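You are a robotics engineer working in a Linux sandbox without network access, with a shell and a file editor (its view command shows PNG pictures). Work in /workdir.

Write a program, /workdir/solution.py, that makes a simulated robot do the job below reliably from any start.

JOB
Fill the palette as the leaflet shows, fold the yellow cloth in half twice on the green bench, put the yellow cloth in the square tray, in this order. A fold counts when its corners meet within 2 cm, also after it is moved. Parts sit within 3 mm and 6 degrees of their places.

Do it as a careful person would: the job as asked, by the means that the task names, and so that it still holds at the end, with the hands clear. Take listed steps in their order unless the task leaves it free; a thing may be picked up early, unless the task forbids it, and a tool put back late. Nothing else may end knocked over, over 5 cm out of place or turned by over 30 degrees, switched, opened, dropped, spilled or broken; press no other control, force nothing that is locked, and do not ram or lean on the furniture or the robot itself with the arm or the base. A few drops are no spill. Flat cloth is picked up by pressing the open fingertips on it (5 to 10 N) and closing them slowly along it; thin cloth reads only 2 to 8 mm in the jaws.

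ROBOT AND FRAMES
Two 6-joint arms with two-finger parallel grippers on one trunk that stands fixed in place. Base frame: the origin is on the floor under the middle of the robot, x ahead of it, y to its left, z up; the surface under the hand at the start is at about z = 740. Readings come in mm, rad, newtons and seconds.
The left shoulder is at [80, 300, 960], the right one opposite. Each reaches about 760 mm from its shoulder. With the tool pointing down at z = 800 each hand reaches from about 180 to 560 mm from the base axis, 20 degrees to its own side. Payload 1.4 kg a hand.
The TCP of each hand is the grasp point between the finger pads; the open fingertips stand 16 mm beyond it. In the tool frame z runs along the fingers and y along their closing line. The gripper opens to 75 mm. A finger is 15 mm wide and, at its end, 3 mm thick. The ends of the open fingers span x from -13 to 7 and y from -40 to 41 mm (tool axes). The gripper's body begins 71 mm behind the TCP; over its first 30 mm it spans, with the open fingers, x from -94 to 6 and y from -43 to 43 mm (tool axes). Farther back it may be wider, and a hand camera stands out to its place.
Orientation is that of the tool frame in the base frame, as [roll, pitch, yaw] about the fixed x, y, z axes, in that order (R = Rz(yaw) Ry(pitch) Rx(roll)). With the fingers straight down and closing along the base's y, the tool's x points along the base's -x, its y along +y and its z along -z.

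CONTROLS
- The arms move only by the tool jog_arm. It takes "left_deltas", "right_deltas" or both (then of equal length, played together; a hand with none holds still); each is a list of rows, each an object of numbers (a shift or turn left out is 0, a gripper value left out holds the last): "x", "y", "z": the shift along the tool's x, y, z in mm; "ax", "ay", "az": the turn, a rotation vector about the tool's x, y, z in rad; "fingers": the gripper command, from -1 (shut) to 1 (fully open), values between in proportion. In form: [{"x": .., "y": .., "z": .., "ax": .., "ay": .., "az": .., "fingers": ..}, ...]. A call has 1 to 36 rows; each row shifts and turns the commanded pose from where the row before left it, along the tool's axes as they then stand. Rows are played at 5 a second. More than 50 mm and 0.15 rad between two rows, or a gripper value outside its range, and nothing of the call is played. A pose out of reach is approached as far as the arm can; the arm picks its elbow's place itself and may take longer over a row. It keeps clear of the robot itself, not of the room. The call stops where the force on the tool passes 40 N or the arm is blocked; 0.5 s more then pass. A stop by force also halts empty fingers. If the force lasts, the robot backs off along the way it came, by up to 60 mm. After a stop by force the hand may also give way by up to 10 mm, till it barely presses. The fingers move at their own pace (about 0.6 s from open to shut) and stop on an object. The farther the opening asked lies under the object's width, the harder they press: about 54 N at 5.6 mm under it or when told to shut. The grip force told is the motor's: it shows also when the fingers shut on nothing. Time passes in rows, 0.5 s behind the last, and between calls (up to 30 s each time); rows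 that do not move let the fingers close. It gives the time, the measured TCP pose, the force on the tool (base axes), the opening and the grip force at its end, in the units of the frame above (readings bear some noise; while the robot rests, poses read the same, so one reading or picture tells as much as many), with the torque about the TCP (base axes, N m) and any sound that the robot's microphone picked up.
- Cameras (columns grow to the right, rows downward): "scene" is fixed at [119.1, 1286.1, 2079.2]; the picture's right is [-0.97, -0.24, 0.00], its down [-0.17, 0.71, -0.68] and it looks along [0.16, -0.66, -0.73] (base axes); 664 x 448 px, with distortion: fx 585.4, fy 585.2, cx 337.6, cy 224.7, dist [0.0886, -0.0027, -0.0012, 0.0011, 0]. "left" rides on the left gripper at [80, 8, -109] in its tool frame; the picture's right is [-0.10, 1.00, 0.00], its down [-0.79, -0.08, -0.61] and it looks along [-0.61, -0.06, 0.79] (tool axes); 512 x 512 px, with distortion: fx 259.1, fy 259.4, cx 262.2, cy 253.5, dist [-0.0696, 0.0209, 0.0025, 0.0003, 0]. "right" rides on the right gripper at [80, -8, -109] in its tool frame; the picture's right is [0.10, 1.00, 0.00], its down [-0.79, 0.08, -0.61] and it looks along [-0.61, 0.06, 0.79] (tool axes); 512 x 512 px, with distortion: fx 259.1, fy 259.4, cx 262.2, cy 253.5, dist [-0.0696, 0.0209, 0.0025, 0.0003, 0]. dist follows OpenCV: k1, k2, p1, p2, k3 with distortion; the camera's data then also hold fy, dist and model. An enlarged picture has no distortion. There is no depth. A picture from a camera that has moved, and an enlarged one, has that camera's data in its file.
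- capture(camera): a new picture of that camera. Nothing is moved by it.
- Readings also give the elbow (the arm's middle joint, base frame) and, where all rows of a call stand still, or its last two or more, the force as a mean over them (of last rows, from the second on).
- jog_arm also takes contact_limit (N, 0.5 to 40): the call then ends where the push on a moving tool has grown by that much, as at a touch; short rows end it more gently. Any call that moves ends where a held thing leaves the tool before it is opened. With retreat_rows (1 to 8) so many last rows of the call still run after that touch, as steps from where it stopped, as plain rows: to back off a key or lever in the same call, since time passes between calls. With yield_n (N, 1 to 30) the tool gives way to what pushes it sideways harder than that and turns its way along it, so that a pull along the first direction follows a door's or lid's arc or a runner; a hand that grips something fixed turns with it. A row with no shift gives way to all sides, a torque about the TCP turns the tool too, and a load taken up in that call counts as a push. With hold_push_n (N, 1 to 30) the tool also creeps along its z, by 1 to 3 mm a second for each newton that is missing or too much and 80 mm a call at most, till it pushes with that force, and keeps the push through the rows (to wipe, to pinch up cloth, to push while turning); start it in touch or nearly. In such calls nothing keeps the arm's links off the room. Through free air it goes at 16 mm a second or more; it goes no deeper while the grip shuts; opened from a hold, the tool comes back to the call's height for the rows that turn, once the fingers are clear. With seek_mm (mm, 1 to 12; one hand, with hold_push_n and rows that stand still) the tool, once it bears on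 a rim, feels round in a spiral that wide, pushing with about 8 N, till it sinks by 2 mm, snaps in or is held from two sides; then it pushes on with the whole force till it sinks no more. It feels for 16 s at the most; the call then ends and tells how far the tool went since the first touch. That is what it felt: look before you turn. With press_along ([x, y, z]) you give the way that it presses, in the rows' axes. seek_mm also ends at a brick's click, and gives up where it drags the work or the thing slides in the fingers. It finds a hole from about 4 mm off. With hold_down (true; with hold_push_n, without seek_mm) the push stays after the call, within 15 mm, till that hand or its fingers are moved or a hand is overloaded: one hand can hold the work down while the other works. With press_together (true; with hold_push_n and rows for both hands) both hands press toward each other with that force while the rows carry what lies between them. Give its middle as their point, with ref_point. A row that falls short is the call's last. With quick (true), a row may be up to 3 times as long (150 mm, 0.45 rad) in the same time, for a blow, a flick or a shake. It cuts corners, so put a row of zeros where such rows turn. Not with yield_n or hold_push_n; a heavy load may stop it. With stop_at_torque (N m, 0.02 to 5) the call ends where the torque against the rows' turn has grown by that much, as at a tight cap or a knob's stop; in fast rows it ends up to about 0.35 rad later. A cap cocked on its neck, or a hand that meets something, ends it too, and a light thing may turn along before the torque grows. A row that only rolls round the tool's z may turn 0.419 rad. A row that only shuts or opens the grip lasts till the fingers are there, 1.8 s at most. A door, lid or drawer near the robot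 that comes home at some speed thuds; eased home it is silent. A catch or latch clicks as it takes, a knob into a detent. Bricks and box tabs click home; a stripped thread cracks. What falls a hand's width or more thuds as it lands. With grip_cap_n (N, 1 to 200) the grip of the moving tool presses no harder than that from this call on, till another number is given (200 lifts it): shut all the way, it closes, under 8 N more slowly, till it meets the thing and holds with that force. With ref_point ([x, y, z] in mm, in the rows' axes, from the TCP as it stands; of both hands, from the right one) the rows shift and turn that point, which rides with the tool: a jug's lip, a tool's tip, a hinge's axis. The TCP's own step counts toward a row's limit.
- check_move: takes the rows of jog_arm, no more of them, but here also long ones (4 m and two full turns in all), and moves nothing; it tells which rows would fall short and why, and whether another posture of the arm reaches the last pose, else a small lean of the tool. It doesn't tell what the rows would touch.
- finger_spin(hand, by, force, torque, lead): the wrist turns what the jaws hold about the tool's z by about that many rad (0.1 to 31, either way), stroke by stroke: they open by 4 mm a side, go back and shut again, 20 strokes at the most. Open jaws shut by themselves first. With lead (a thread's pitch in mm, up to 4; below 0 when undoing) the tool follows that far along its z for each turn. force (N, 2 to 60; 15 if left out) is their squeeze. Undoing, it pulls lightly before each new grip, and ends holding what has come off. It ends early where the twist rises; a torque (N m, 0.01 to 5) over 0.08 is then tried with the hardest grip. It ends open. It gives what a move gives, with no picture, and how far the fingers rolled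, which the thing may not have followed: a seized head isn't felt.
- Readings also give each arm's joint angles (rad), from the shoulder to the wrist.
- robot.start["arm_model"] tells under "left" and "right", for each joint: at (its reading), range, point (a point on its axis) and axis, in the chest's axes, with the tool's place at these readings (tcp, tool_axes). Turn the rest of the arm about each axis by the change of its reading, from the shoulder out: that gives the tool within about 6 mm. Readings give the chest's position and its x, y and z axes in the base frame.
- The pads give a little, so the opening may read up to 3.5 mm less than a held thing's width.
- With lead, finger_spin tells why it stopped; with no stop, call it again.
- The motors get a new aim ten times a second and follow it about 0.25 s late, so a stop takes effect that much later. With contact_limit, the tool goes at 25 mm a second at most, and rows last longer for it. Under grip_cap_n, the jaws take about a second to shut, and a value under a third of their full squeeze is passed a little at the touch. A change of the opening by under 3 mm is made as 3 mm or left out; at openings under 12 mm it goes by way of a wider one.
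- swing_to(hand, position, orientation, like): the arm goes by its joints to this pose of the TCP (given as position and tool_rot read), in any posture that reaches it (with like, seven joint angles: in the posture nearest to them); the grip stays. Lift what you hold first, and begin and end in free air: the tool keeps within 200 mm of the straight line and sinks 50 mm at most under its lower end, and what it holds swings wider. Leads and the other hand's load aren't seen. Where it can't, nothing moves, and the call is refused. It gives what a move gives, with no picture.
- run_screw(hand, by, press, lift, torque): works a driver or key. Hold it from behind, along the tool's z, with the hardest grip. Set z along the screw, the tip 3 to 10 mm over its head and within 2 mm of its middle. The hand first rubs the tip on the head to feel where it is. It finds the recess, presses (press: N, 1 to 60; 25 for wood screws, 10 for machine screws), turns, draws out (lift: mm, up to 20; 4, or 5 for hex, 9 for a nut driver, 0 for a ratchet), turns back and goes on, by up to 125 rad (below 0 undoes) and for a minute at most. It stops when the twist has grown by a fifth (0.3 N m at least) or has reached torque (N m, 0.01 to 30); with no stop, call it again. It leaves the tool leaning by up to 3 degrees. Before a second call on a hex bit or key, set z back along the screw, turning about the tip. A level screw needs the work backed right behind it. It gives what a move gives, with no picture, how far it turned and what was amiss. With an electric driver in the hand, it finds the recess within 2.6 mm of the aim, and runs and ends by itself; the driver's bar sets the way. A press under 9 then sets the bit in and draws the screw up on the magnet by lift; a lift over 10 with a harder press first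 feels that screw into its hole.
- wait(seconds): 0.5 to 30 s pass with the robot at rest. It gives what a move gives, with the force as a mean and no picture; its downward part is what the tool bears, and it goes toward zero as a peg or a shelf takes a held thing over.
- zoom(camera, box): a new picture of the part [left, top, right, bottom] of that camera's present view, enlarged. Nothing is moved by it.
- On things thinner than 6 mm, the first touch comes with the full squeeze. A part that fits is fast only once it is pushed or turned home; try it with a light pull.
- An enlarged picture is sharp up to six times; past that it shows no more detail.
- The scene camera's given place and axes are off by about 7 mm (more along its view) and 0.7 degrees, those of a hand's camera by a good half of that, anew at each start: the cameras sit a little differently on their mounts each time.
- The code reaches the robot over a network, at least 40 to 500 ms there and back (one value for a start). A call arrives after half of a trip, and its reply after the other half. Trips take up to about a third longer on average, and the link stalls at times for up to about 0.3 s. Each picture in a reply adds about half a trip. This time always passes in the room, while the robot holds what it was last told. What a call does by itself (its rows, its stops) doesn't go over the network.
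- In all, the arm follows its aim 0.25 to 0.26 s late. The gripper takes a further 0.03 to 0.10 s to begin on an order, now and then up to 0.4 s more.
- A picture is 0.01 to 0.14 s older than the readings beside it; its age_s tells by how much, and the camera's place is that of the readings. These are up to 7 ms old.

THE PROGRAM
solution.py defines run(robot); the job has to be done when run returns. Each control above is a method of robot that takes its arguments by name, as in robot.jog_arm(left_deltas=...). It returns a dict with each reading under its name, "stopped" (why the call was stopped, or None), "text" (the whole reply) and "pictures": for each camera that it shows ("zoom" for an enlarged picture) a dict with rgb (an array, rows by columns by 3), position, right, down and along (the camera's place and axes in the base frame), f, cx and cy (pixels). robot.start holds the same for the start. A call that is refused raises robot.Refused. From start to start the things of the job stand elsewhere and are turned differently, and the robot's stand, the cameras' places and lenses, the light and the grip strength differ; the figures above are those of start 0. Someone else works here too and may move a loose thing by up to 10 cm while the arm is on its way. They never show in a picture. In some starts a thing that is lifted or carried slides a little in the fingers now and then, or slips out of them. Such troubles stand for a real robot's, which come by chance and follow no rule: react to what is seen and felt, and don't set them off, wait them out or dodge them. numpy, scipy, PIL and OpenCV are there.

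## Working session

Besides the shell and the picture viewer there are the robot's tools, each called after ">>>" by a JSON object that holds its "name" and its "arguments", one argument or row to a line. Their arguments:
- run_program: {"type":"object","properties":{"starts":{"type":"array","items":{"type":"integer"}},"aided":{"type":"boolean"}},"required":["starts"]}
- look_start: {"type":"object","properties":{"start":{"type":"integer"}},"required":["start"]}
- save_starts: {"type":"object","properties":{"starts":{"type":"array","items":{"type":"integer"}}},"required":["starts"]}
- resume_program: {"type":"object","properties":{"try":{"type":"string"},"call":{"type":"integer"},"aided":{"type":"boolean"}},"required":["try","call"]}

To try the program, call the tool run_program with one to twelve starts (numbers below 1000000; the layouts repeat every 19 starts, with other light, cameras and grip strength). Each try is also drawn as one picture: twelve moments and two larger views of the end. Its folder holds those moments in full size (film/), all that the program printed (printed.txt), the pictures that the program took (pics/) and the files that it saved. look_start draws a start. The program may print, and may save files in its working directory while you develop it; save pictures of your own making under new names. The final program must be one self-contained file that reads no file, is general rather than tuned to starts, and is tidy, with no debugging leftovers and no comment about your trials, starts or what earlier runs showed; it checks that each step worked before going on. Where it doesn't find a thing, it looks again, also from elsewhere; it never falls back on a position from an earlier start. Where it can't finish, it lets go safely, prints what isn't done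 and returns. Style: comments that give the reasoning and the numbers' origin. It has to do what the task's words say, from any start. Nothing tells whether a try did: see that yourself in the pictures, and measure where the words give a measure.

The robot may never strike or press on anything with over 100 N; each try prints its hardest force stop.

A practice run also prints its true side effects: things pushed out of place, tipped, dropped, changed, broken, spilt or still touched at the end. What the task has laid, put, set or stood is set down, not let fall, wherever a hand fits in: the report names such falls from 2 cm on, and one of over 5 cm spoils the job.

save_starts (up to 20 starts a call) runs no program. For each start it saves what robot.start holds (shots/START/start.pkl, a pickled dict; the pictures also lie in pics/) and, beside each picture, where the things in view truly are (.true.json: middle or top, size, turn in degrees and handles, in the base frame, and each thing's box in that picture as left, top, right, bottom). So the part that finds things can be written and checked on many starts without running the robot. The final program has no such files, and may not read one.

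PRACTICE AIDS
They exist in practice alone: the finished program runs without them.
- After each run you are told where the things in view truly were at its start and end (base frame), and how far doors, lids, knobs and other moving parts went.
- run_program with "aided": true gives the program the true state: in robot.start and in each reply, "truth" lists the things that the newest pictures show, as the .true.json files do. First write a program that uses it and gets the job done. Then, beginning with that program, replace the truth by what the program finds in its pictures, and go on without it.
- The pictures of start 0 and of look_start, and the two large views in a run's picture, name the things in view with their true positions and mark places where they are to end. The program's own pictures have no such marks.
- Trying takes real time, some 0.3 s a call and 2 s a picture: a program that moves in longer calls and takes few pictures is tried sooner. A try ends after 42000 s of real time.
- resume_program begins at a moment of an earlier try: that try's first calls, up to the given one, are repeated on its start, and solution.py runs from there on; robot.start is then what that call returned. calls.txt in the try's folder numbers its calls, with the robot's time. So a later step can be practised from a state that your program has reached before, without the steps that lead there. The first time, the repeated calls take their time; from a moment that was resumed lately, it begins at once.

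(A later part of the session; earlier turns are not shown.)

```bash
cd /workdir && cat exp/e20.py && cat src/35_bench.py
```

```text
ORDER=[0,2,6,9,10,13,14,19,21,28,4,7]; N=ORDER.index(START) if START in ORDER else int(os.environ.get('N',0))
DEV_H=[24,32,40][N%3]; DEV_W=[30,44][N//3%2]; DEV_TAUT=(57,76)
DEV_ORDER=1; DEV_ALONG=[32,45][N%2]; DEV_BITE=40; DEV_H2=[24,32][N//4%2]; DEV_SHORT=DEV_H2/8+1; DEV_W2=[24,36][N//2%2]
def DEV_HEM(corners):
    C=own(); H=C[np.argsort(C[:,2])[:2]]
    note('   hem',[(t,t-min(H,key=lambda p:norm(p-t))) for t in corners.values()],'log',len(LOG)-2)
def dev_clear(F):
    "carries pans that lie in the cloth's place onto the palette"
    rig=F.rig; a=rig.left; k=0
    for n,t in list(TRUTH.items()):
        if 'paint' not in n or t['centre'][1]>F.place[1]+SIDE/2+32 or F.bench.grid.sample(F.bench.to_cloth,np.array([t['centre']]))[0]<1 or t['centre'][1]>F.palette[1,3]-112 and t['centre'][1]>F.place[1]+SIDE/2+20: continue
        p=np.array(t['centre'],float); T=stance(F.bench,a,at_height(p,max(744,t['foot_top_z'][1]-12)),t['yaw']*DEG)
        if T is None: continue
        rig.move(a,above(a,BENCH+70),above(a,BENCH+70,T),shifted(T,UP*25),opening=42); rig.play({a:[T]},step=15); rig.fingers([a],0)
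        rig.play({a:[above(a,BENCH+70),leaning(a,apply(F.palette,[-60+45*(k%3),25-50*(k//3),0])*[1,1,0]+UP*(BENCH+70),0),leaning(a,apply(F.palette,[-60+45*(k%3),25-50*(k//3),0])*[1,1,0]+UP*(BENCH+24),0)]}); rig.fingers([a],45); k+=1
    rig.move(a,above(a)); note('cleared',k)
def stack(): 
    C=own(); return at_height(C.mean(0),BENCH)
def views(F,arm,p):
    rig=F.rig
    for yaw,lean in ((0.3,0.0),(-1.3,0.35)):
        T=camera_on(arm,hand_down(yaw,lean),p,190,(0,-0.35)); T=above(arm,BENCH+60,T)
        if F.bench.allows(arm,T,BENCH+40,0.04): rig.move(arm,T,opening=JAW); rig.look(arm,p,150)
def pat_ridge(F,tips):
    "open fingers press on the near edge's ridge at four places"
    rig=F.rig; line=tips[0]-tips[1]; mid=at_height((tips[0]+tips[1])/2,BENCH); yaw=heading(line)-np.pi/2
    T={a:leaning(a,mid+unit(at_height(line,0))*a.side*98,yaw) for a in rig.arms}
    rig.move_both({a:[above(a,BENCH+60),shifted(T[a],UP*55),shifted(T[a],UP*28)] for a in T},opening=70)
    rig.play({a:[shifted(T[a],UP*(1 if a is rig.left else -2))] for a in T},step=10,loaded=True); report('  patting')
    rig.play({a:[shifted(T[a],UP*50)] for a in T},step=20)
def gather(F,low,way):
    rig=F.rig; a=rig.left; far=np.cross(way,UP); C=own(); reach=(C-low)@way
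    opening=float(np.clip(reach.max()-reach.min()+30,36,60)); rim=at_height(low,BENCH)+way*reach.max()+far*(max((C-low)@far)+18)
    T=eased(a,on_tips(rim-way*(opening/2-BEYOND),hand_down(heading(way)-np.pi/2)))
    rig.move(a,above(a,BENCH+70),above(a,BENCH+70,T),above(a,BENCH+35,T),opening=opening)
    pinch(rig,a,T,opening,PRESS,-way,4*LAYER); report('  gathered'); note('   w',a.width,'opening',opening,'slid',tips_of(a.pose)-tips_of(T))
    F.let_go([a],28)
def spread_and_fold(F,mid):
    rig=F.rig
    for rnd in range(5):
        TAG[0]='round%d'%rnd
        try:
            see(F,mid); near=F.near_edge(); note('NEAR',near is not None)
            for k,(holds,way) in enumerate([(near,-1)]*bool(near)+F.pairs()[:8]):
                grips=F.grips_for(holds)
                if grips: break
            note('PAIR',k,way,[(bool(h.end.flat),round(float(h.end.merit),1),int(norm(own()-h.end.point).argmin()),round(norm(own()-h.end.point).min())) for h in holds.values()])
            F.take(grips,holds); mid=F.place
            clean=way<0 and all(h.end.flat and a.width<ONE_LAYER for a,h in holds.items())
            half=F.hang(F.hem if clean else F.place[0]-100*way)
            if clean and half>120:
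                TAG[0]='fold1'
                if F.fold_once(half): return rnd
            F.lay_out(half,way)
        except Disturbed as e:
            note('TROUBLE',e,[(f.name,f.lineno) for f in traceback.extract_tb(e.__traceback__)][1:]); F.put_down(); mid=F.cloth.middle
def main(rig,pal):
    LIMIT[:]=[rig.robot.time+520,3,time.time()-T0+3400]; F=Folder(rig,pal); L,R=rig.arms
    TAG[0]='room'; F.make_room(); mid=F.bench.grid.points(BENCH)[F.bench.cloth].mean(0); dev_clear(F)
    rnd=spread_and_fold(F,mid)
    if rnd is None: print('not flat'); return
    tips=[tips_of(a.pose) for a in rig.arms]; D0=report('DROPPED'); rig.look(R,at_height(tips[1],BENCH),200)
    C=own(); C=C[np.argsort(C[:,1])]; ridge=max(abs(C[0,0]-C[1,0]),abs(C[2,0]-C[3,0]))
    if N%3==0 or ridge>11: pat_ridge(F,tips)
    c=see(F,at_height([F.hem+80,F.place[1]],BENCH)); D=report('FOLD1'); print('rounds',rnd,'H',DEV_H,DEV_W,'fold1',np.round(D0[:2]),np.round(D[:2]),'call',rig.robot.calls,round(time.time()-T0))
    if D[1]>60: return
    f=c.frame(); way=unit(f[2]+f[3]-f[0]-f[1])
    TAG[0]='fold2'; low=F.fold_again(); TAG[0]='stack'; rig.move(R,above(R),parked(R)); views(F,L,low)
    D=report('FOLD2'); print('fold2',DEV_ORDER,DEV_ALONG,DEV_H2,DEV_W2,np.round(D),'call',rig.robot.calls,round(time.time()-T0))
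    if D[-1]<60:
        TAG[0]='gather'; gather(F,low,way); views(F,L,low); print('gather',np.round(report('GATHER')))
    TAG[0]='square'; c=see(F,low+[75,-75,0]); note('  square',c.lies_as(SIDE/2,SIDE/2))
    if D[-1]>80: return
    TAG[0]='tray'; F.put_in_tray()
    rig.move(R,above(R)); hover(rig,F.bench,R,F.tray[:3,3],330); rig.look(R,F.tray[:3,3],300); print('tray',np.round(report('TRAY')),'call',rig.robot.calls)


# ------------------------------------------------------------------ the bench

# Under white light the bench has a hue of 85 to 110 degrees and a saturation near 0.18; board
# and tray have 30 to 35 and 0.4 to 0.55, the cloth 37 to 50 (60 in a glare) and 0.6 or more.
TIPS = np.array([1.0, 0.0, 16.0])  # the middle of the fingertips' ends, in tool axes


def hue_and_saturation(colour):
    hsv = cv2.cvtColor(np.asarray(colour, np.float32).reshape(-1, 1, 3), cv2.COLOR_RGB2HSV).reshape(np.shape(colour))
    return hsv[..., 0], hsv[..., 1]


def materials(view):
    """Masks of the bench's green, of wood and of the cloth's yellow."""
    hue, saturation = hue_and_saturation(blur(view.colour, 0.7))
    clear = view.clear_of_hand()
    green = (hue > 62) & (hue < 135) & (saturation > 0.085) & (saturation < 0.32)
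    yellow = (hue < 64) & (saturation > np.interp(hue, [33, 38, 50], [1.0, 0.55, 0.38]))
    wood = (hue > 27) & (hue < 42) & (saturation > 0.25) & (saturation < 0.66) & ~yellow
    return green & clear, wood & clear, yellow & clear


def depth_inside(mask, cell):
    """How far (mm) each cell of a mask lies from its edge."""
    return cv2.distanceTransform(mask.astype(np.uint8), cv2.DIST_L2, cv2.DIST_MASK_PRECISE) * cell


def largest_part(mask):
    labels, count = ndimage.label(mask)
    return labels == np.bincount(labels.ravel(), minlength=2)[1:].argmax() + 1


def on_tips(point, R):
    """The TCP pose that puts the fingertips at a point."""
    return pose(point - R @ TIPS, R)


def tips_of(T):
    return apply(T, TIPS)


class Bench:
    """Maps of the bench, from pictures that both hands take from high above it."""

    grid = Grid((100, -600), (860, 760), 3.0)

    def __init__(self, views, palette):
        self.views, grid = views, self.grid
        votes = np.zeros((5,) + grid.shape)
        for view in views:
            green, wood, yellow = materials(view)
            # At half a pan's height, a cell is free air if bench or board shows behind it.
            for index, (mask, height) in enumerate([(green, 0), (wood, 9), (yellow, 5), (green | wood, 14), (view.clear_of_hand(), 14)]):
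                votes[index] += view.from_above(mask, grid, BENCH + height)
        green, self.wood, yellow, free = votes[:4] > 0.5 * np.maximum(votes[4], 1)
        self.bare = ndimage.binary_opening(votes[0] > 0.5, iterations=2)
        self.cloth = largest_part(ndimage.binary_opening(yellow, iterations=2))
        self.to_cloth = depth_inside(~self.cloth, grid.cell)
        points = grid.points(PALETTE_TOP)
        local = apply(inverse(palette), points)
        self.palette = within(local[..., 0], local[..., 1], np.add(PALETTE_HALF, 4))
        x, y = points[..., 0], points[..., 1]
        self.near = np.percentile(np.where(green, x, np.inf).min(1)[green.any(1)], 30)
        self.right_end = np.percentile(np.where(green, y, np.inf).min(0)[green.any(0)], 30)
        # All else that stands there is either large, as the leaflet and the shelves are, or may be a pan.
        standing = ~free & ~self.palette & (self.to_cloth > 6)
        solid = depth_inside(depth_inside(~standing, grid.cell) < 7, grid.cell) > 40
        self.large = depth_inside(~solid, grid.cell) < 36
        self.small = standing & ~self.large & (x > self.near)
        self.far = ndimage.minimum_filter1d(np.where(self.large & (x > 450), x, x.max()).min(1), 11)

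    def has_room(self, points):
        """Whether points are clear of what stands at the back; the leaflet leans back by 0.73 mm a mm."""
        far = np.interp(points[:, 1], self.grid.low[1] + np.arange(len(self.far)) * self.grid.cell, self.far)
        return np.all(points[:, 0] < far + 0.6 * (points[:, 2] - BENCH))

    def allows(self, arm, T, floor=BENCH + 30, margin=0.05, opening=JAW):
        """Whether the arm reaches T, with the hand's body above `floor` and all of the hand in free room."""
        body = apply(T, hand_points(opening)[4:])
        return body[:, 2].min() > floor and hand_is_clear(arm, T, BENCH - 25, margin, opening) and self.has_room(body)


def survey(rig, palette):
    """Looks over the whole bench with both hands, near to far, and parks them."""
    views = []
    rig.move_both({arm: [above(arm)] for arm in rig.arms}, opening=JAW)
    for x, z, lean in ((250, 1020, 0.0), (380, 1000, 0.15), (460, 1020, 0.42)):
        rig.move_both({arm: [pose([x, y, z], hand_down(0, lean))] for arm, y in zip(rig.arms, (330, -180))})
        views += [rig.look(arm) for arm in rig.arms]
    rig.move(rig.right, parked(rig.right))
    return Bench(views, palette)


def above(arm, height=BENCH + 130, T=None):
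    """A pose, or the present one, raised till the fingertips are at a height; far out it also draws back."""
    low = arm.goal if T is None else T
    T = shifted(low, UP * max(0, height - tips_of(low)[2]))
    while arm.slack(T) < 0.02 and norm(T[:2, 3] - arm.base[:2]) > 300:
        T = shifted(T, -5 * level(heading(T[:3, 3] - arm.base)))
    return T if arm.slack(T) >= 0 else arm.within_reach(low)


def draw_back(rig):
    """Raises both hands, and takes those that are near the middle out toward their own sides."""
    rig.move_both({arm: [above(arm, BENCH + 100)] for arm in rig.arms})
    rig.move_both({arm: [above(arm, BENCH + 130, shifted(arm.goal, [0, arm.side * max(0, 200 - arm.side * arm.goal[1, 3]), 0]))] for arm in rig.arms})


def hover(rig, bench, arm, point, distance, turn=0.0):
    """Brings a hand's camera to look at a point from as steeply above as it gets; tells whether it could."""
    outward = heading(point - arm.base)
    for lean in np.arange(0, 0.9, 0.08):
        for yaw in (turn, turn + 0.9, turn - 0.9, 1.7, -1.7):
            T = camera_on(arm, hand_down(outward + yaw, lean, outward), point, distance, (0, -0.55))
            if tips_of(T)[2] > BENCH + 70 and bench.allows(arm, T, BENCH + 90, 0.08):
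                rig.move(arm, above(arm, min(tips_of(T)[2], BENCH + 100)), T)
                return True
    return False


def leaning(arm, tips, yaw, margin=0.08):
    """The fingertips at a point, the hand turned to `yaw` and leant outward no more than the reach needs."""
    for lean in np.arange(0, 1.5, 0.05):
        T = on_tips(tips, hand_down(yaw, lean, heading(tips - arm.base)))
        if arm.slack(T) > margin:
            return T
    raise Disturbed("a point is out of reach")


def yaw_of(T):
    return heading(np.cross(T[:3, 1], UP))


def stances(bench, arm, tips, across):
    """The poses with the fingertips on a point and the jaws closing along a heading, each with its cost."""
    for yaw in (across - np.pi / 2, across + np.pi / 2):
        for lean in np.arange(-0.49, 0.71, 0.07):
            T = on_tips(tips, hand_down(yaw, lean))
            if bench.allows(arm, T, BENCH + 25, 0.07) and arm.slack(shifted(T, UP * 35)) > 0.02:
                yield abs(lean) + 0.2 * abs(arm.joints(T)[5]), T


def stance(bench, arm, tips, across):
    return min(stances(bench, arm, tips, across), key=lambda each: each[0], default=(0, None))[1]


def eased(arm, T):
    """A stance, leant about its closing line till the arm has room to press and to lift there."""
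    for lean in sorted(np.arange(-6, 7) * 0.05, key=abs):
        leant = on_tips(tips_of(T), T[:3, :3] @ rot_y(lean))
        if min(arm.slack(shifted(leant, UP * up)) for up in (-5, 25)) > 0.04:
            return leant
    raise Disturbed("a point is out of reach")


def pitched(T, way, angle):
    """A pose turned about its fingertips, so that the hand leans toward a level direction."""
    return on_tips(tips_of(T), rot(np.cross(UP, way) * angle) @ T[:3, :3])


def tilt_for(step, opening):
    """The tilt at which one fingertip stands `step` mm lower than the other; by 0.17 rad the cloth is caught."""
    return min(np.arctan2(step, opening + 3), 0.17)


def pinch(rig, arm, T, opening, force, way=None, step=0.0):
    """Presses the open fingertips on cloth from close above, and shuts them slowly along it.

    A level hand takes only the top layer. To take all layers at a rim that is `step` mm thick, the
    outer finger is kept that much lower, on the bench, and ploughs `way` toward the inner one.
    """
    way = level(heading(T[:3, 1])) if way is None else way
    T = pitched(T, -way, tilt_for(step, opening))
    rig.move(arm, shifted(T, UP * 10), step=20, opening=opening)
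    rig.settle({arm: shifted(T, UP * 10)}, 1.5, 3)
    rig.play({arm: [shifted(T, -UP * 2)]}, step=6)
    down, forward, axis = np.array([-UP, way * (step > 0), np.cross(way, UP)]) @ T[:3, :3]

    def press(widths, turns):
        rows = [row(forward * go / 2, axis * turn, width) for width, turn, go in zip(widths, turns, -np.diff(widths, prepend=widths[0]))]
        return rig.send({arm: rows}, hold_push_n=force, press_along=down.tolist(), ref_point=TIPS.tolist())

    press([opening] * 7, [0] * 7)  # the soft joints take two seconds to build up the push, and tilt the hand as they do
    for _ in range(3):
        widths = [opening, *np.linspace(opening, 0, int(opening / 4) + 1), 0]  # the jaws mangle steps under 3 mm
        tilt = np.arcsin(arm.pose[2, 1] * np.sign(arm.pose[:3, 1] @ way))
        stopped = press(widths, np.diff([tilt] + [tilt_for(step, width) for width in widths]))
        # The robot takes a ridge that shifts in the jaws for a thing that it has lost, and stops.
        if "left the tool" not in (stopped or ""):
            break
        opening = arm.width
    arm.opening, arm.aim = 0, arm.read


def draw_cloth_aside(rig, bench, height):
    """Takes the cloth where it is widest, and draws it to a bare place away from the pans."""
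    grid, points = bench.grid, bench.grid.points(BENCH)
    middle = points[np.unravel_index(depth_inside(bench.cloth, grid.cell).argmax(), grid.shape)]
    taken = depth_inside(bench.bare | (bench.to_cloth < 12), grid.cell) < 12
    # A hidden pan most likely lies under the cloth's side that is toward the palette.
    cost = 2.0 * taken + (bench.to_cloth < 35) * np.clip(0.3 + (points[..., 1] - middle[1]) / 100, 0, 1.5)
    moves = []
    for by in (length * level(angle) for length in (70, 100, 130) for angle in np.arange(0, 2 * np.pi, 0.25)):
        for arm in rig.arms:
            if norm((middle + by - arm.base)[:2]) < 540 and 270 < (middle + by)[0] < 510:
                moves.append((grid.sample(cost, points[bench.cloth] + by).mean() + norm(middle - arm.base) / 5000, arm, by))
    _, arm, by = min(moves, key=lambda move: move[0], default=(0, None, None))
    T = arm and stance(bench, arm, middle, heading(cv2.PCACompute(points[bench.cloth], None)[1][0]) + np.pi / 2)
    if T is None:
        raise Disturbed("the hand can't get at the cloth")
    note('aside', arm.name, middle, by)
    rig.move(rig.other(arm), above(rig.other(arm)), parked(rig.other(arm)))
    rig.move(arm, above(arm), above(arm, BENCH + 90, T), opening=55)
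    pinch(rig, arm, T, 55, 5.0)
    rig.play({arm: [leaning(arm, middle + share * by + UP * z, yaw_of(T)) for share, z in ((0, height), (1, height), (1, 12))]}, step=25)
    rig.fingers([arm], 55)
    rig.move(arm, above(arm), parked(arm))
```

```bash
cd /workdir && cat src/10_base.py src/60_clothsee.py
```

```text
import cv2
import numpy as np
from scipy import ndimage
from scipy.optimize import least_squares
from scipy.spatial.transform import Rotation

# Lengths are in mm and angles in rad. A pose is a 4 x 4 matrix in the base frame.
DEG = np.pi / 180
UP = np.array([0.0, 0.0, 1.0])
BENCH = 740.0  # height of the bench top; the calibration takes it as its datum


class GiveUp(Exception):
    """A step can't be done."""


class Disturbed(Exception):
    """A move didn't run as planned; the step has to look again and start over."""


# ------------------------------------------------------------------ geometry

def rot_x(a):
    c, s = np.cos(a), np.sin(a)
    return np.array([[1, 0, 0], [0, c, -s], [0, s, c]])


def rot_y(a):
    c, s = np.cos(a), np.sin(a)
    return np.array([[c, 0, s], [0, 1, 0], [-s, 0, c]])


def rot_z(a):
    c, s = np.cos(a), np.sin(a)
    return np.array([[c, -s, 0], [s, c, 0], [0, 0, 1]])


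def rot(vector):
    return cv2.Rodrigues(np.array(vector, float))[0]


def rot_vector(R):
    return Rotation.from_matrix(R).as_rotvec()


def pose(p=(0, 0, 0), R=np.eye(3)):
    T = np.eye(4)
    T[:3, :3], T[:3, 3] = R, p
    return T


def inverse(T):
    return pose(-T[:3, :3].T @ T[:3, 3], T[:3, :3].T)


def apply(T, points):
    return np.asarray(points, float) @ T[:3, :3].T + T[:3, 3]


def shifted(T, by):
    return pose(T[:3, 3] + by, T[:3, :3])


def norm(v):
    return np.linalg.norm(v, axis=-1)


def unit(v):
    v = np.asarray(v, float)
    return v / np.maximum(norm(v), 1e-9)[..., None]


def heading(v):
    return np.arctan2(v[1], v[0])


def level(angle):
    """The level unit vector with that heading."""
    return np.array([np.cos(angle), np.sin(angle), 0.0])


def wrap(angle):
    return (angle + np.pi) % (2 * np.pi) - np.pi


def at_height(xy, z):
    return np.array([xy[0], xy[1], z], float)


def hand_down(yaw, lean=0.0, toward=None):
    """Fingers down with the camera looking along `yaw`, then leant so that they point `toward` a heading."""
    toward = yaw if toward is None else toward
    return rot_z(toward) @ rot_y(-lean) @ rot_z(yaw - toward) @ rot_y(np.pi)


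# ------------------------------------------------------------------ the arms

# Link lengths of robot.start["arm_model"], brought to zero angles. Joints: base yaw, three
# parallel pitches, wrist yaw, roll. The left arm is the mirror image of the right one.
UPPER_ARM, FOREARM, WRIST, SHOULDER_OUT = 264.0, np.array([-60.0, 0, 245.0]), 74.0, 20.0
WRIST_TO_TCP = np.array([44.0, 0, 166.3])
# The joints' ranges. The arm is straight at an elbow angle of 0.24 rad; near that it jitters and may flip.
JOINT_LOW = np.array([-2.5, -1.53, 0.45, -1.53, -1.53, -2.05])
JOINT_HIGH = np.array([2.5, 2.05, 3.05, 1.53, 1.53, 2.05])
ROW_MM, ROW_RAD, CALL_ROWS = 45.0, 0.135, 36  # just inside the limits of jog_arm
ROW_JOINT = 0.16  # what a joint follows in one row without falling behind
JAW = 75.0
# What the calibration expects of an arm (see Arm.set_errors), and the spread about it.
USUAL_ERRORS = np.r_[np.zeros(6), np.array([0.3, 0.1, 0.9]) * DEG, np.zeros(9)]
ERROR_SPREAD = np.r_[np.array([0.7, 0.6, 0.6, 2.0, 2.0, 3.0, 0.3, 0.3, 0.3]) * DEG,
                     np.full(3, 4.0), np.full(3, 0.4 * DEG), np.full(3, 4.0)]


def hand_points(opening):
    """Outermost points of a hand (tool axes): four of the fingertips, then finger roots, camera and wrist motors."""
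    tip, root = opening / 2 + 2.5, max(43, opening / 2 + 30)
    return np.array([[x, side * y, z] for x, y, z in
                     [(6, tip, 16), (-4, tip, 16), (10, root, -68), (-94, root, -68), (98, 22, -95), (98, 22, -130),
                      (-95, 45, -170), (5, 45, -170), (-95, 45, -280), (5, 45, -280)] for side in (-1, 1)], float)


class Arm:
    """Kinematics of one arm, and the map between the poses that are read and the true ones."""

    def __init__(self, name, start):
        self.name = name
        self.side = 1 if name == "left" else -1
        self.base = np.array([60.0, 300.0 * self.side, 960.0])
        self.update(start)
        self.aim = self.read                # the commanded pose, in the terms of the readings
        self.opening = self.width           # the commanded opening
        self.given_mount = inverse(self.read) @ camera_pose(start["pictures"][name])
        self.white_balance = np.ones(3, np.float32)
        self.set_errors(USUAL_ERRORS)
        self.lens = View(start["pictures"][name], self)

    def update(self, reply):
        turn = Rotation.from_euler("xyz", reply[self.name + "_tool_rot"]).as_matrix()
        self.read = pose(reply[self.name + "_position"], turn)
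        self.width = reply[self.name + "_gripper_width"]
        self.force = np.array(reply[self.name + "_ft_force"])

    def set_errors(self, errors):
        """Six joint zero errors, three sags, the camera's shift and turn, and the TCP's error amid its work space."""
        self.errors = errors
        middle = self.joints(pose(self.base + [330, 0, -160], hand_down(0)))
        self.offset = errors[15:18] + (self.forward(middle) - self.forward(middle + self.bend(middle)))[:3, 3]
        self.mount = pose(self.given_mount[:3, 3] + errors[9:12], rot(errors[12:15]) @ self.given_mount[:3, :3])

    def bend(self, q):
        """How far the links stand from their motors: a zero error, and a sag that grows with the lever."""
        upper, fore, hand = np.sin(q[1]), np.sin(q[1] + q[2] - 0.24), np.sin(q[1] + q[2] + q[3])
        levers = [0, upper + 0.6 * fore + 0.2 * hand - 0.8, fore + 0.3 * hand - 0.9, hand, 0, 0]
        return self.errors[:6] + np.r_[0, self.errors[6:9], 0, 0] * levers

    def forward(self, q):
        pitch = np.cumsum(q[1:4])
        wrist = (rot_y(pitch[0]) @ UP * UPPER_ARM + rot_y(pitch[1]) @ FOREARM
                 + rot_y(pitch[2]) @ UP * WRIST + [SHOULDER_OUT, 0, 0])
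        R = rot_z(q[0]) @ rot_y(pitch[2]) @ rot_x(q[4]) @ rot_z(q[5])
        return pose(self.base + rot_z(q[0]) @ wrist + R @ WRIST_TO_TCP, R)

    def joints(self, T):
        """The elbow-up joint angles of a pose; too far away, they are those of the straight arm."""
        wrist = T[:3, 3] - T[:3, :3] @ WRIST_TO_TCP - self.base
        yaw = heading(wrist)
        M = rot_z(-yaw) @ T[:3, :3]
        pitch = np.arctan2(M[0, 2], M[2, 2]) % (2 * np.pi)
        out = norm(wrist[:2]) - SHOULDER_OUT - WRIST * np.sin(pitch)
        up = wrist[2] - WRIST * np.cos(pitch)
        fore = norm(FOREARM)
        bow = np.arccos(np.clip((out ** 2 + up ** 2 - UPPER_ARM ** 2 - fore ** 2) / (2 * UPPER_ARM * fore), -1, 1))
        shoulder = np.arctan2(out, up) - np.arctan2(fore * np.sin(bow), UPPER_ARM + fore * np.cos(bow))
        elbow = bow + np.arctan2(-FOREARM[0], FOREARM[2])
        return np.array([yaw, shoulder, elbow, pitch - shoulder - elbow,
                         -np.arcsin(np.clip(M[1, 2], -1, 1)), np.arctan2(M[1, 0], M[1, 1])])

    def true_of(self, read):
        q = self.joints(read)
        return shifted(self.forward(q + self.bend(q)), self.offset)

    def motors_for(self, T):
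        q = self.joints(shifted(T, -self.offset))
        return q - self.bend(q - self.bend(q))

    def read_of(self, T):
        return self.forward(self.motors_for(T))

    def slack(self, T):
        """How far (rad) the nearest joint is from its end at a true pose; below 0 it is out of reach."""
        q = self.joints(shifted(T, -self.offset))
        both = np.array([q, q - self.bend(q)])  # the links have their stops, the motors their ranges
        # Near the straight arm, the elbow turns about three times as fast as the other joints.
        return min((both - JOINT_LOW).min(), (JOINT_HIGH - both).min(), (q[2] - JOINT_LOW[2]) / 3)

    def within_reach(self, T):
        """A waypoint in free air, or the nearest that the joints allow."""
        if self.slack(T) > 0.02:
            return T
        q = np.clip(self.joints(shifted(T, -self.offset)), JOINT_LOW + 0.12, JOINT_HIGH - 0.12)
        return shifted(self.forward(q), self.offset)

    @property
    def pose(self):
        return self.true_of(self.read)

    @property
    def goal(self):
        """The true pose that the present command stands for."""
        return self.true_of(self.aim)

    def between(self, start, q_end, share):
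        """A straight line for the TCP, with the turn of a move by joints, which never winds the wrist up."""
        q_start = self.joints(start)
        by_joints = self.forward(q_start + share * (q_end - q_start))
        straight = pose((1 - share) * start[:3, 3] + share * self.forward(q_end)[:3, 3], by_joints[:3, :3])
        for part in np.linspace(1, 0, 11):
            T = shifted(by_joints, part * (straight[:3, 3] - by_joints[:3, 3]))
            q = self.joints(T)
            if np.all(q > JOINT_LOW) and np.all(q < JOINT_HIGH):
                break
        return T


class Rig:
    """The robot: moves in true poses, and pictures with true camera poses."""

    def __init__(self, robot):
        self.robot = robot
        self.left, self.right = Arm("left", robot.start), Arm("right", robot.start)
        self.arms = (self.left, self.right)
        self.moved = False

    def other(self, arm):
        return self.right if arm is self.left else self.left

    def take(self, reply):
        for arm in self.arms:
            arm.update(reply)
        return reply

    def wait(self, seconds=0.5):
        self.take(self.robot.wait(seconds=seconds))

    def rest(self):
        """Waits till the hands stand still. Once they were seen to swing, one calm reading may be chance."""
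        needed = int(self.moved)
        for _ in range(12):
            if needed == 0:
                break
            before = [arm.read for arm in self.arms]
            self.wait()
            gone = max(norm(arm.read[:3, 3] - T[:3, 3]) for arm, T in zip(self.arms, before))
            needed = needed - 1 if gone < 0.5 else 1 + (gone > 1.5)
        self.moved = False

    def send(self, rows, **options):
        """Plays rows ({arm: list}); gives why they were stopped, or None."""
        self.moved = True
        for first in range(0, len(next(iter(rows.values()))), CALL_ROWS):
            deltas = {arm.name + "_deltas": part[first:first + CALL_ROWS] for arm, part in rows.items()}
            reply = self.take(self.robot.jog_arm(**deltas, **options))
            if reply["stopped"] or "out of reach" in reply["text"]:
                return reply["stopped"] or "the hand fell short"
        return None

    def play(self, paths, step=ROW_MM, opening=None, loaded=False, **options):
        """Moves the arms together through true poses ({arm: [poses]}), `step` mm a row at most.

        `loaded` tells that the hands are meant to end held back by something.
        """
        aims = {arm: [arm.aim] for arm in paths}
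        for ends in zip(*paths.values()):
            if any(arm.slack(T) < 0 for arm, T in zip(paths, ends)):
                raise Disturbed("a pose is out of reach")
            goals = [arm.motors_for(T) for arm, T in zip(paths, ends)]
            count = 1
            while True:
                legs = [[aims[arm][-1]] + [arm.between(aims[arm][-1], q, (i + 1) / count) for i in range(count)]
                        for arm, q in zip(paths, goals)]
                steps = [inverse(a) @ b for leg in legs for a, b in zip(leg, leg[1:])]
                turns = [np.abs(np.diff([arm.joints(T) for T in leg], axis=0)).max() for arm, leg in zip(paths, legs)]
                excess = max(max(norm(d[:3, 3]) / step, norm(rot_vector(d[:3, :3])) / ROW_RAD) for d in steps)
                excess = max(excess, min(max(turns) / ROW_JOINT, 30 / count)) / (3 if options.get("quick") else 1)
                if excess <= 1:
                    break
                count = int(np.ceil(count * excess))
            for arm, leg in zip(paths, legs):
                aims[arm] += leg[1:]
        rows = {}
        for arm, chain in aims.items():
            if opening is not None:
                arm.opening = opening
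            steps = [inverse(a) @ b for a, b in zip(chain, chain[1:])]
            rows[arm] = [row(d[:3, 3], rot_vector(d[:3, :3]), arm.opening) for d in steps]
        stopped = self.send(rows, **options)
        for arm, chain in aims.items():
            # The robot doesn't tell its command, and shifts it at stops and after pressing. In free
            # air the tool rests within 5 mm of it, so the readings draw the belief back.
            miss = inverse(chain[-1]) @ arm.read
            share = 1.0 if stopped else 0.0 if loaded else 1.0 if norm(miss[:3, 3]) > 7 else 0.4
            arm.aim = chain[-1] @ pose(share * miss[:3, 3], rot(share * rot_vector(miss[:3, :3])))
        return stopped

    def move_both(self, paths, **options):
        stopped = self.play(paths, **options)
        if stopped:
            raise Disturbed(stopped)

    def move(self, arm, *path, **options):
        self.move_both({arm: list(path)}, **options)

    def settle(self, goals, within=1.5, tries=4):
        """Takes out what the joints' friction leaves between the hands and their poses ({arm: pose})."""
        for _ in range(tries):
            off = {arm: [T] for arm, T in goals.items() if norm(T[:3, 3] - arm.pose[:3, 3]) > within}
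            if not off:
                return
            for arm in off:
                arm.aim = arm.read
            self.move_both(off)

    def fingers(self, arms, opening, rows=1, **options):
        """Brings the jaws to an opening, evenly over so many rows."""
        steps = {arm: [{"fingers": finger_command(w)} for w in np.linspace(arm.opening, opening, rows + 1)[1:]] for arm in arms}
        for arm in arms:
            arm.opening = opening
        return self.send(steps, **options)

    def look(self, arm, point=None, span=None):
        """A picture of a hand's camera; with a point, enlarged so that it is `span` mm wide there."""
        self.rest()  # a picture is older than the pose that comes with it
        if point is None:
            picture = self.robot.capture(camera=arm.name)["pictures"][arm.name]
        else:
            local = apply(inverse(arm.pose @ arm.mount), point)
            half = np.clip(span / 2 * arm.lens.focal[0] / norm(local), 43, 255)
            middle = np.clip(arm.lens.pixels(local), half, 512 - half)
            box = [int(v) for v in (*(middle - half), *(middle + half))]
            picture = self.robot.zoom(camera=arm.name, box=box)["pictures"]["zoom"]
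        arm.read = camera_pose(picture) @ inverse(arm.given_mount)
        return View(picture, arm)


def finger_command(opening):
    return float(np.clip(2 * opening / JAW - 1, -1, 1))


def row(shift, turn, opening):
    return dict(zip(("x", "y", "z", "ax", "ay", "az", "fingers"), map(float, [*shift, *turn, finger_command(opening)])))


def camera_pose(picture):
    axes = np.column_stack([picture["right"], picture["down"], picture["along"]])
    return pose(picture["position"], Rotation.from_matrix(axes).as_matrix())


# ------------------------------------------------------------------ seeing the cloth

SIDE = 308.0           # of the square cloth, measured on pictures of it spread out
CLOTH_TOP = BENCH + 1.5


class Tip:
    """A point of the cloth's outline in one picture, as it would lie if it were flat on the bench."""

    def __init__(self, view, one, other):
        """`one` and `other` are the outline's points on its two sides, from the tip outward."""
        lines = []
        for side in (one[3:], other[3:]):
            middle = side.mean(0)
            along = np.linalg.svd(side - middle)[2][0]
            lines.append((middle, along * np.sign(along @ (side[-1] - side[0]))))
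        (a, self.first), (b, self.second) = lines
        meet = a + self.first * np.linalg.lstsq(np.column_stack([self.first, -self.second]), b - a, rcond=None)[0][0]
        self.blunt = norm(meet - one[0])
        self.bent = max(np.std(np.cross(side - middle, along)[:, 2]) for side, (middle, along) in zip((one[3:], other[3:]), lines))
        self.point = meet if self.blunt < 3 else one[0]
        self.inward = unit(self.first + self.second)
        self.angle = np.arccos(np.clip(self.first @ self.second, -1, 1))
        self.view = view
        # A real corner that lies flat is square, straight to 0.25 mm and sharp to 1.5 mm; the end of a fold is rounder.
        self.doubt = (abs(self.angle - np.pi / 2) / (35 * DEG) + max(0, self.bent - 0.25) / 0.5 + max(0, self.blunt - 1.5) / 1.5)


def tips_in(view, reach=22):
    """The pointed parts of the cloth's outline, each judged by `reach` mm on both sides."""
    yellow = cv2.morphologyEx(materials(view)[2].astype(np.uint8), cv2.MORPH_OPEN, np.ones((2, 2), np.uint8))
    clear = cv2.erode(view.clear_of_hand().astype(np.uint8), np.ones((5, 5), np.uint8), borderValue=0)
    tips = []
    for contour in cv2.findContours(yellow, cv2.RETR_EXTERNAL, cv2.CHAIN_APPROX_NONE)[0]:
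        if cv2.contourArea(contour) < 1000:
            continue
        pixels = ndimage.gaussian_filter1d(contour[:, 0].astype(float), 1.0, axis=0, mode="wrap")
        points = view.on_plane(pixels, CLOTH_TOP)
        run = np.r_[0, np.cumsum(norm(np.diff(points, axis=0)))]
        steps = np.arange(0, run[-1], 1.0)
        free = np.interp(steps, run, sample(clear, pixels)) > 0.99
        points = np.column_stack([np.interp(steps, run, column) for column in points.T])
        sense = np.sign(np.cross(points, np.roll(points, -1, axis=0))[:, 2].sum())
        turn = 0
        for span in (reach // 3, reach):
            back, ahead = points - np.roll(points, span, axis=0), np.roll(points, -span, axis=0) - points
            turn = turn + sense * np.arctan2(np.cross(back, ahead)[:, 2], (back * ahead).sum(1)) / 2
        peaks = (turn == ndimage.maximum_filter1d(turn, reach, mode="wrap")) & (turn > 45 * DEG)
        for index in np.flatnonzero(peaks & ndimage.minimum_filter1d(free, reach + 1, mode="wrap")):
            sides = [(index + way * np.arange(reach)) % len(points) for way in (-1, 1)]
            tips.append(Tip(view, *(points[side[free[side]]] for side in sides)))
    return tips


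def crossing(sightings):
    """Where the rays (view, point on the bench) meet, and by how much they miss that place."""
    across = [np.eye(3) - np.outer(ray, ray) for ray in (unit(point - view.pose[:3, 3]) for view, point in sightings)]
    points = [point for _, point in sightings]
    lowest = 0.003 * np.outer(UP, UP)  # a lone ray ends on the bench
    meet = np.linalg.solve(sum(across) + lowest, sum(A @ point for A, point in zip(across, points)) + lowest @ points[0])
    return meet, max(norm(A @ (meet - point)) for A, point in zip(across, points))


class Corner:
    """Where the rays to some tips meet, and how doubtful it is that a real corner lies flat there."""

    def __init__(self, tips):
        self.point, self.miss = crossing([(tip.view, tip.point) for tip in tips])
        self.height = self.point[2] - CLOTH_TOP
        self.inward = unit(sum(tip.inward for tip in tips))
        lone = len({tip.view.arm for tip in tips}) == 1
        self.doubt = np.median([tip.doubt for tip in tips]) + max(0, self.height - 6) / 15 + 0.7 * lone
        self.point[2] = BENCH


class End:
    """A place to take the cloth by: a `flat` corner, or else something pointed. Its merit tells how likely a corner is in it."""

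    def __init__(self, point, inward, merit, flat=False, height=0.0):
        self.point, self.inward, self.merit, self.flat, self.height = point, inward, merit, flat, max(height, 0)


class Cloth:
    """The cloth as pictures from several places show it."""

    grid = Grid((100, -600), (800, 600), 2.0)

    def __init__(self, views):
        grid = self.grid
        yellow, other = np.zeros((2,) + grid.shape)
        for view in views:
            mask = ndimage.binary_fill_holes(materials(view)[2])
            yellow += view.from_above(mask, grid, CLOTH_TOP)
            other += view.from_above(view.clear_of_hand(4) & ~mask, grid, CLOTH_TOP)
        self.mask = ndimage.binary_fill_holes(largest_part(ndimage.binary_opening(yellow > other + 0.4, iterations=2)))
        self.points = grid.points(BENCH)[self.mask]
        self.area = len(self.points) * grid.cell ** 2
        if self.area < 4000:
            raise Disturbed("the cloth is nowhere to be seen")
        self.middle = self.points.mean(0)
        self.whole = (yellow + other)[ndimage.binary_dilation(self.mask, iterations=2)].min() > 0.3
        to_cloth = depth_inside(~self.mask, grid.cell)
        tips = sorted((tip for view in views for tip in tips_in(view) if grid.sample(to_cloth, tip.point[None])[0] < 25), key=lambda tip: tip.doubt)
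        self.corners = []
        while tips:
            same = [tips.pop(0)]
            for tip in sorted(tips, key=lambda tip: norm(tip.point - same[0].point)):
                joined = Corner(same + [tip])
                if all(tip.view is not each.view for each in same) and tip.inward @ same[0].inward > 0.6 and joined.miss < 5 and -12 < joined.height < 50:
                    same.append(tip)
                    tips.remove(tip)
            if all(norm(Corner(same).point - corner.point) > 12 for corner in self.corners):
                self.corners.append(Corner(same))

    def frame(self):
        """The corners of the smallest rectangle round the cloth: near right, far right, far left, near left."""
        box = np.array([at_height(xy, BENCH) for xy in cv2.boxPoints(cv2.minAreaRect(self.points[:, :2].astype(np.float32)))])
        return np.array(sorted(box, key=lambda corner: heading(corner - box.mean(0))))

    def lies_as(self, length, width):
        """Whether the outline fills a rectangle of about that size; the round of a fold adds some millimetres."""
        frame = self.frame()
        sides = np.sort(norm(frame[:2] - frame[1:3]))
        return np.abs(sides - [width + 5, length + 5]).max() < 25 and self.area > 0.8 * sides.prod()

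    def corner_near(self, point, within):
        return min((corner for corner in self.corners if norm(corner.point - point) < within), key=lambda corner: corner.doubt, default=None)

    def ends(self):
        """Flat corners, the narrow lobes that the corners of a heap roll up into, and what else is pointed."""
        grid, places, ends = self.grid, self.grid.points(BENCH), []
        # A disc of 30 mm radius that is moved about in the outline gets within 13 mm of a square corner.
        core = depth_inside(self.mask, grid.cell) > 30
        beyond = (depth_inside(~core, grid.cell) - 30) * self.mask
        labels, count = ndimage.label(beyond > 4)
        for cell in ndimage.maximum_position(beyond, labels, range(1, count + 1)):
            if beyond[cell] > 15 and core.any():
                point = places[cell]
                last = places[(labels == labels[cell]) & (beyond > beyond[cell] - 15)].mean(0)
                inward = unit(min(places[core], key=lambda place: norm(place - last)) - last)
                ends.append(End(last + inward * ((point - last) @ inward), inward, min(beyond[cell], 45) / 30))
        for corner in self.corners:
            wedge = corner.point + 55 * np.array([level(heading(corner.inward) + turn) for turn in (-0.5, 0, 0.5)])
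            flat = corner.doubt < 2 and grid.sample(self.mask, wedge).min() > 0.5
            merit = np.interp(corner.doubt, [0.6, 2, 6], [1.5, 0.6, 0.2]) if flat else np.interp(corner.doubt, [2, 6], [0.5, 0.2])
            rivals = [end for end in ends if norm(end.point - corner.point) < 35]
            if all(end.merit < merit for end in rivals):
                ends = [end for end in ends if end not in rivals] + [End(corner.point, corner.inward, merit, flat, corner.height)]
        return ends


def see_cloth(rig, middle):
    """Both hands look down on the cloth, on its near part and on its far part."""
    draw_back(rig)
    for _ in range(3):
        views = []
        for x in np.clip(middle[0] + np.array([-105, 10]), [255, 300], [400, 470]):
            places = {arm: np.array([x, np.clip(middle[1], -130, 130) + arm.side * 150, 1000]) for arm in rig.arms}
            rig.move_both({arm: [leaning(arm, place, 0.0)] for arm, place in places.items()}, opening=JAW)
            views += [rig.look(arm, middle, 470) for arm in rig.arms]
        cloth = Cloth(views)
        if cloth.whole and norm(cloth.middle - middle) < 110:
            break
        middle = cloth.middle
    return cloth


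def yellow_near(view, point, reach):
    """The places level with a point, and within a reach of it, at which a picture shows the nearest piece of cloth."""
    grid, z = Grid(point - reach, point + reach, 0.6), max(point[2], CLOTH_TOP)
    places = grid.points(z)
    distance = norm(places - point)
    yellow = ndimage.binary_opening(view.from_above(materials(view)[2], grid, z) > 0.5, iterations=2) & (distance < reach)
    labels, _ = ndimage.label(yellow)
    return places[yellow & (labels == labels.flat[np.where(yellow, distance, np.inf).argmin()])]


def outermost(view, point, outward, reach, band=np.inf):
    """The cloth's last point along a direction, near a point and within a band about the line through it; or None."""
    places = yellow_near(view, point, reach)
    places = places[abs((places - point) @ np.cross(UP, outward)) < band]
    if len(places) < 50:
        return None
    along = places @ outward
    last = places[along > along.max() - 0.7].mean(0)
    return last if norm(last - point) < reach - 4 else None
```

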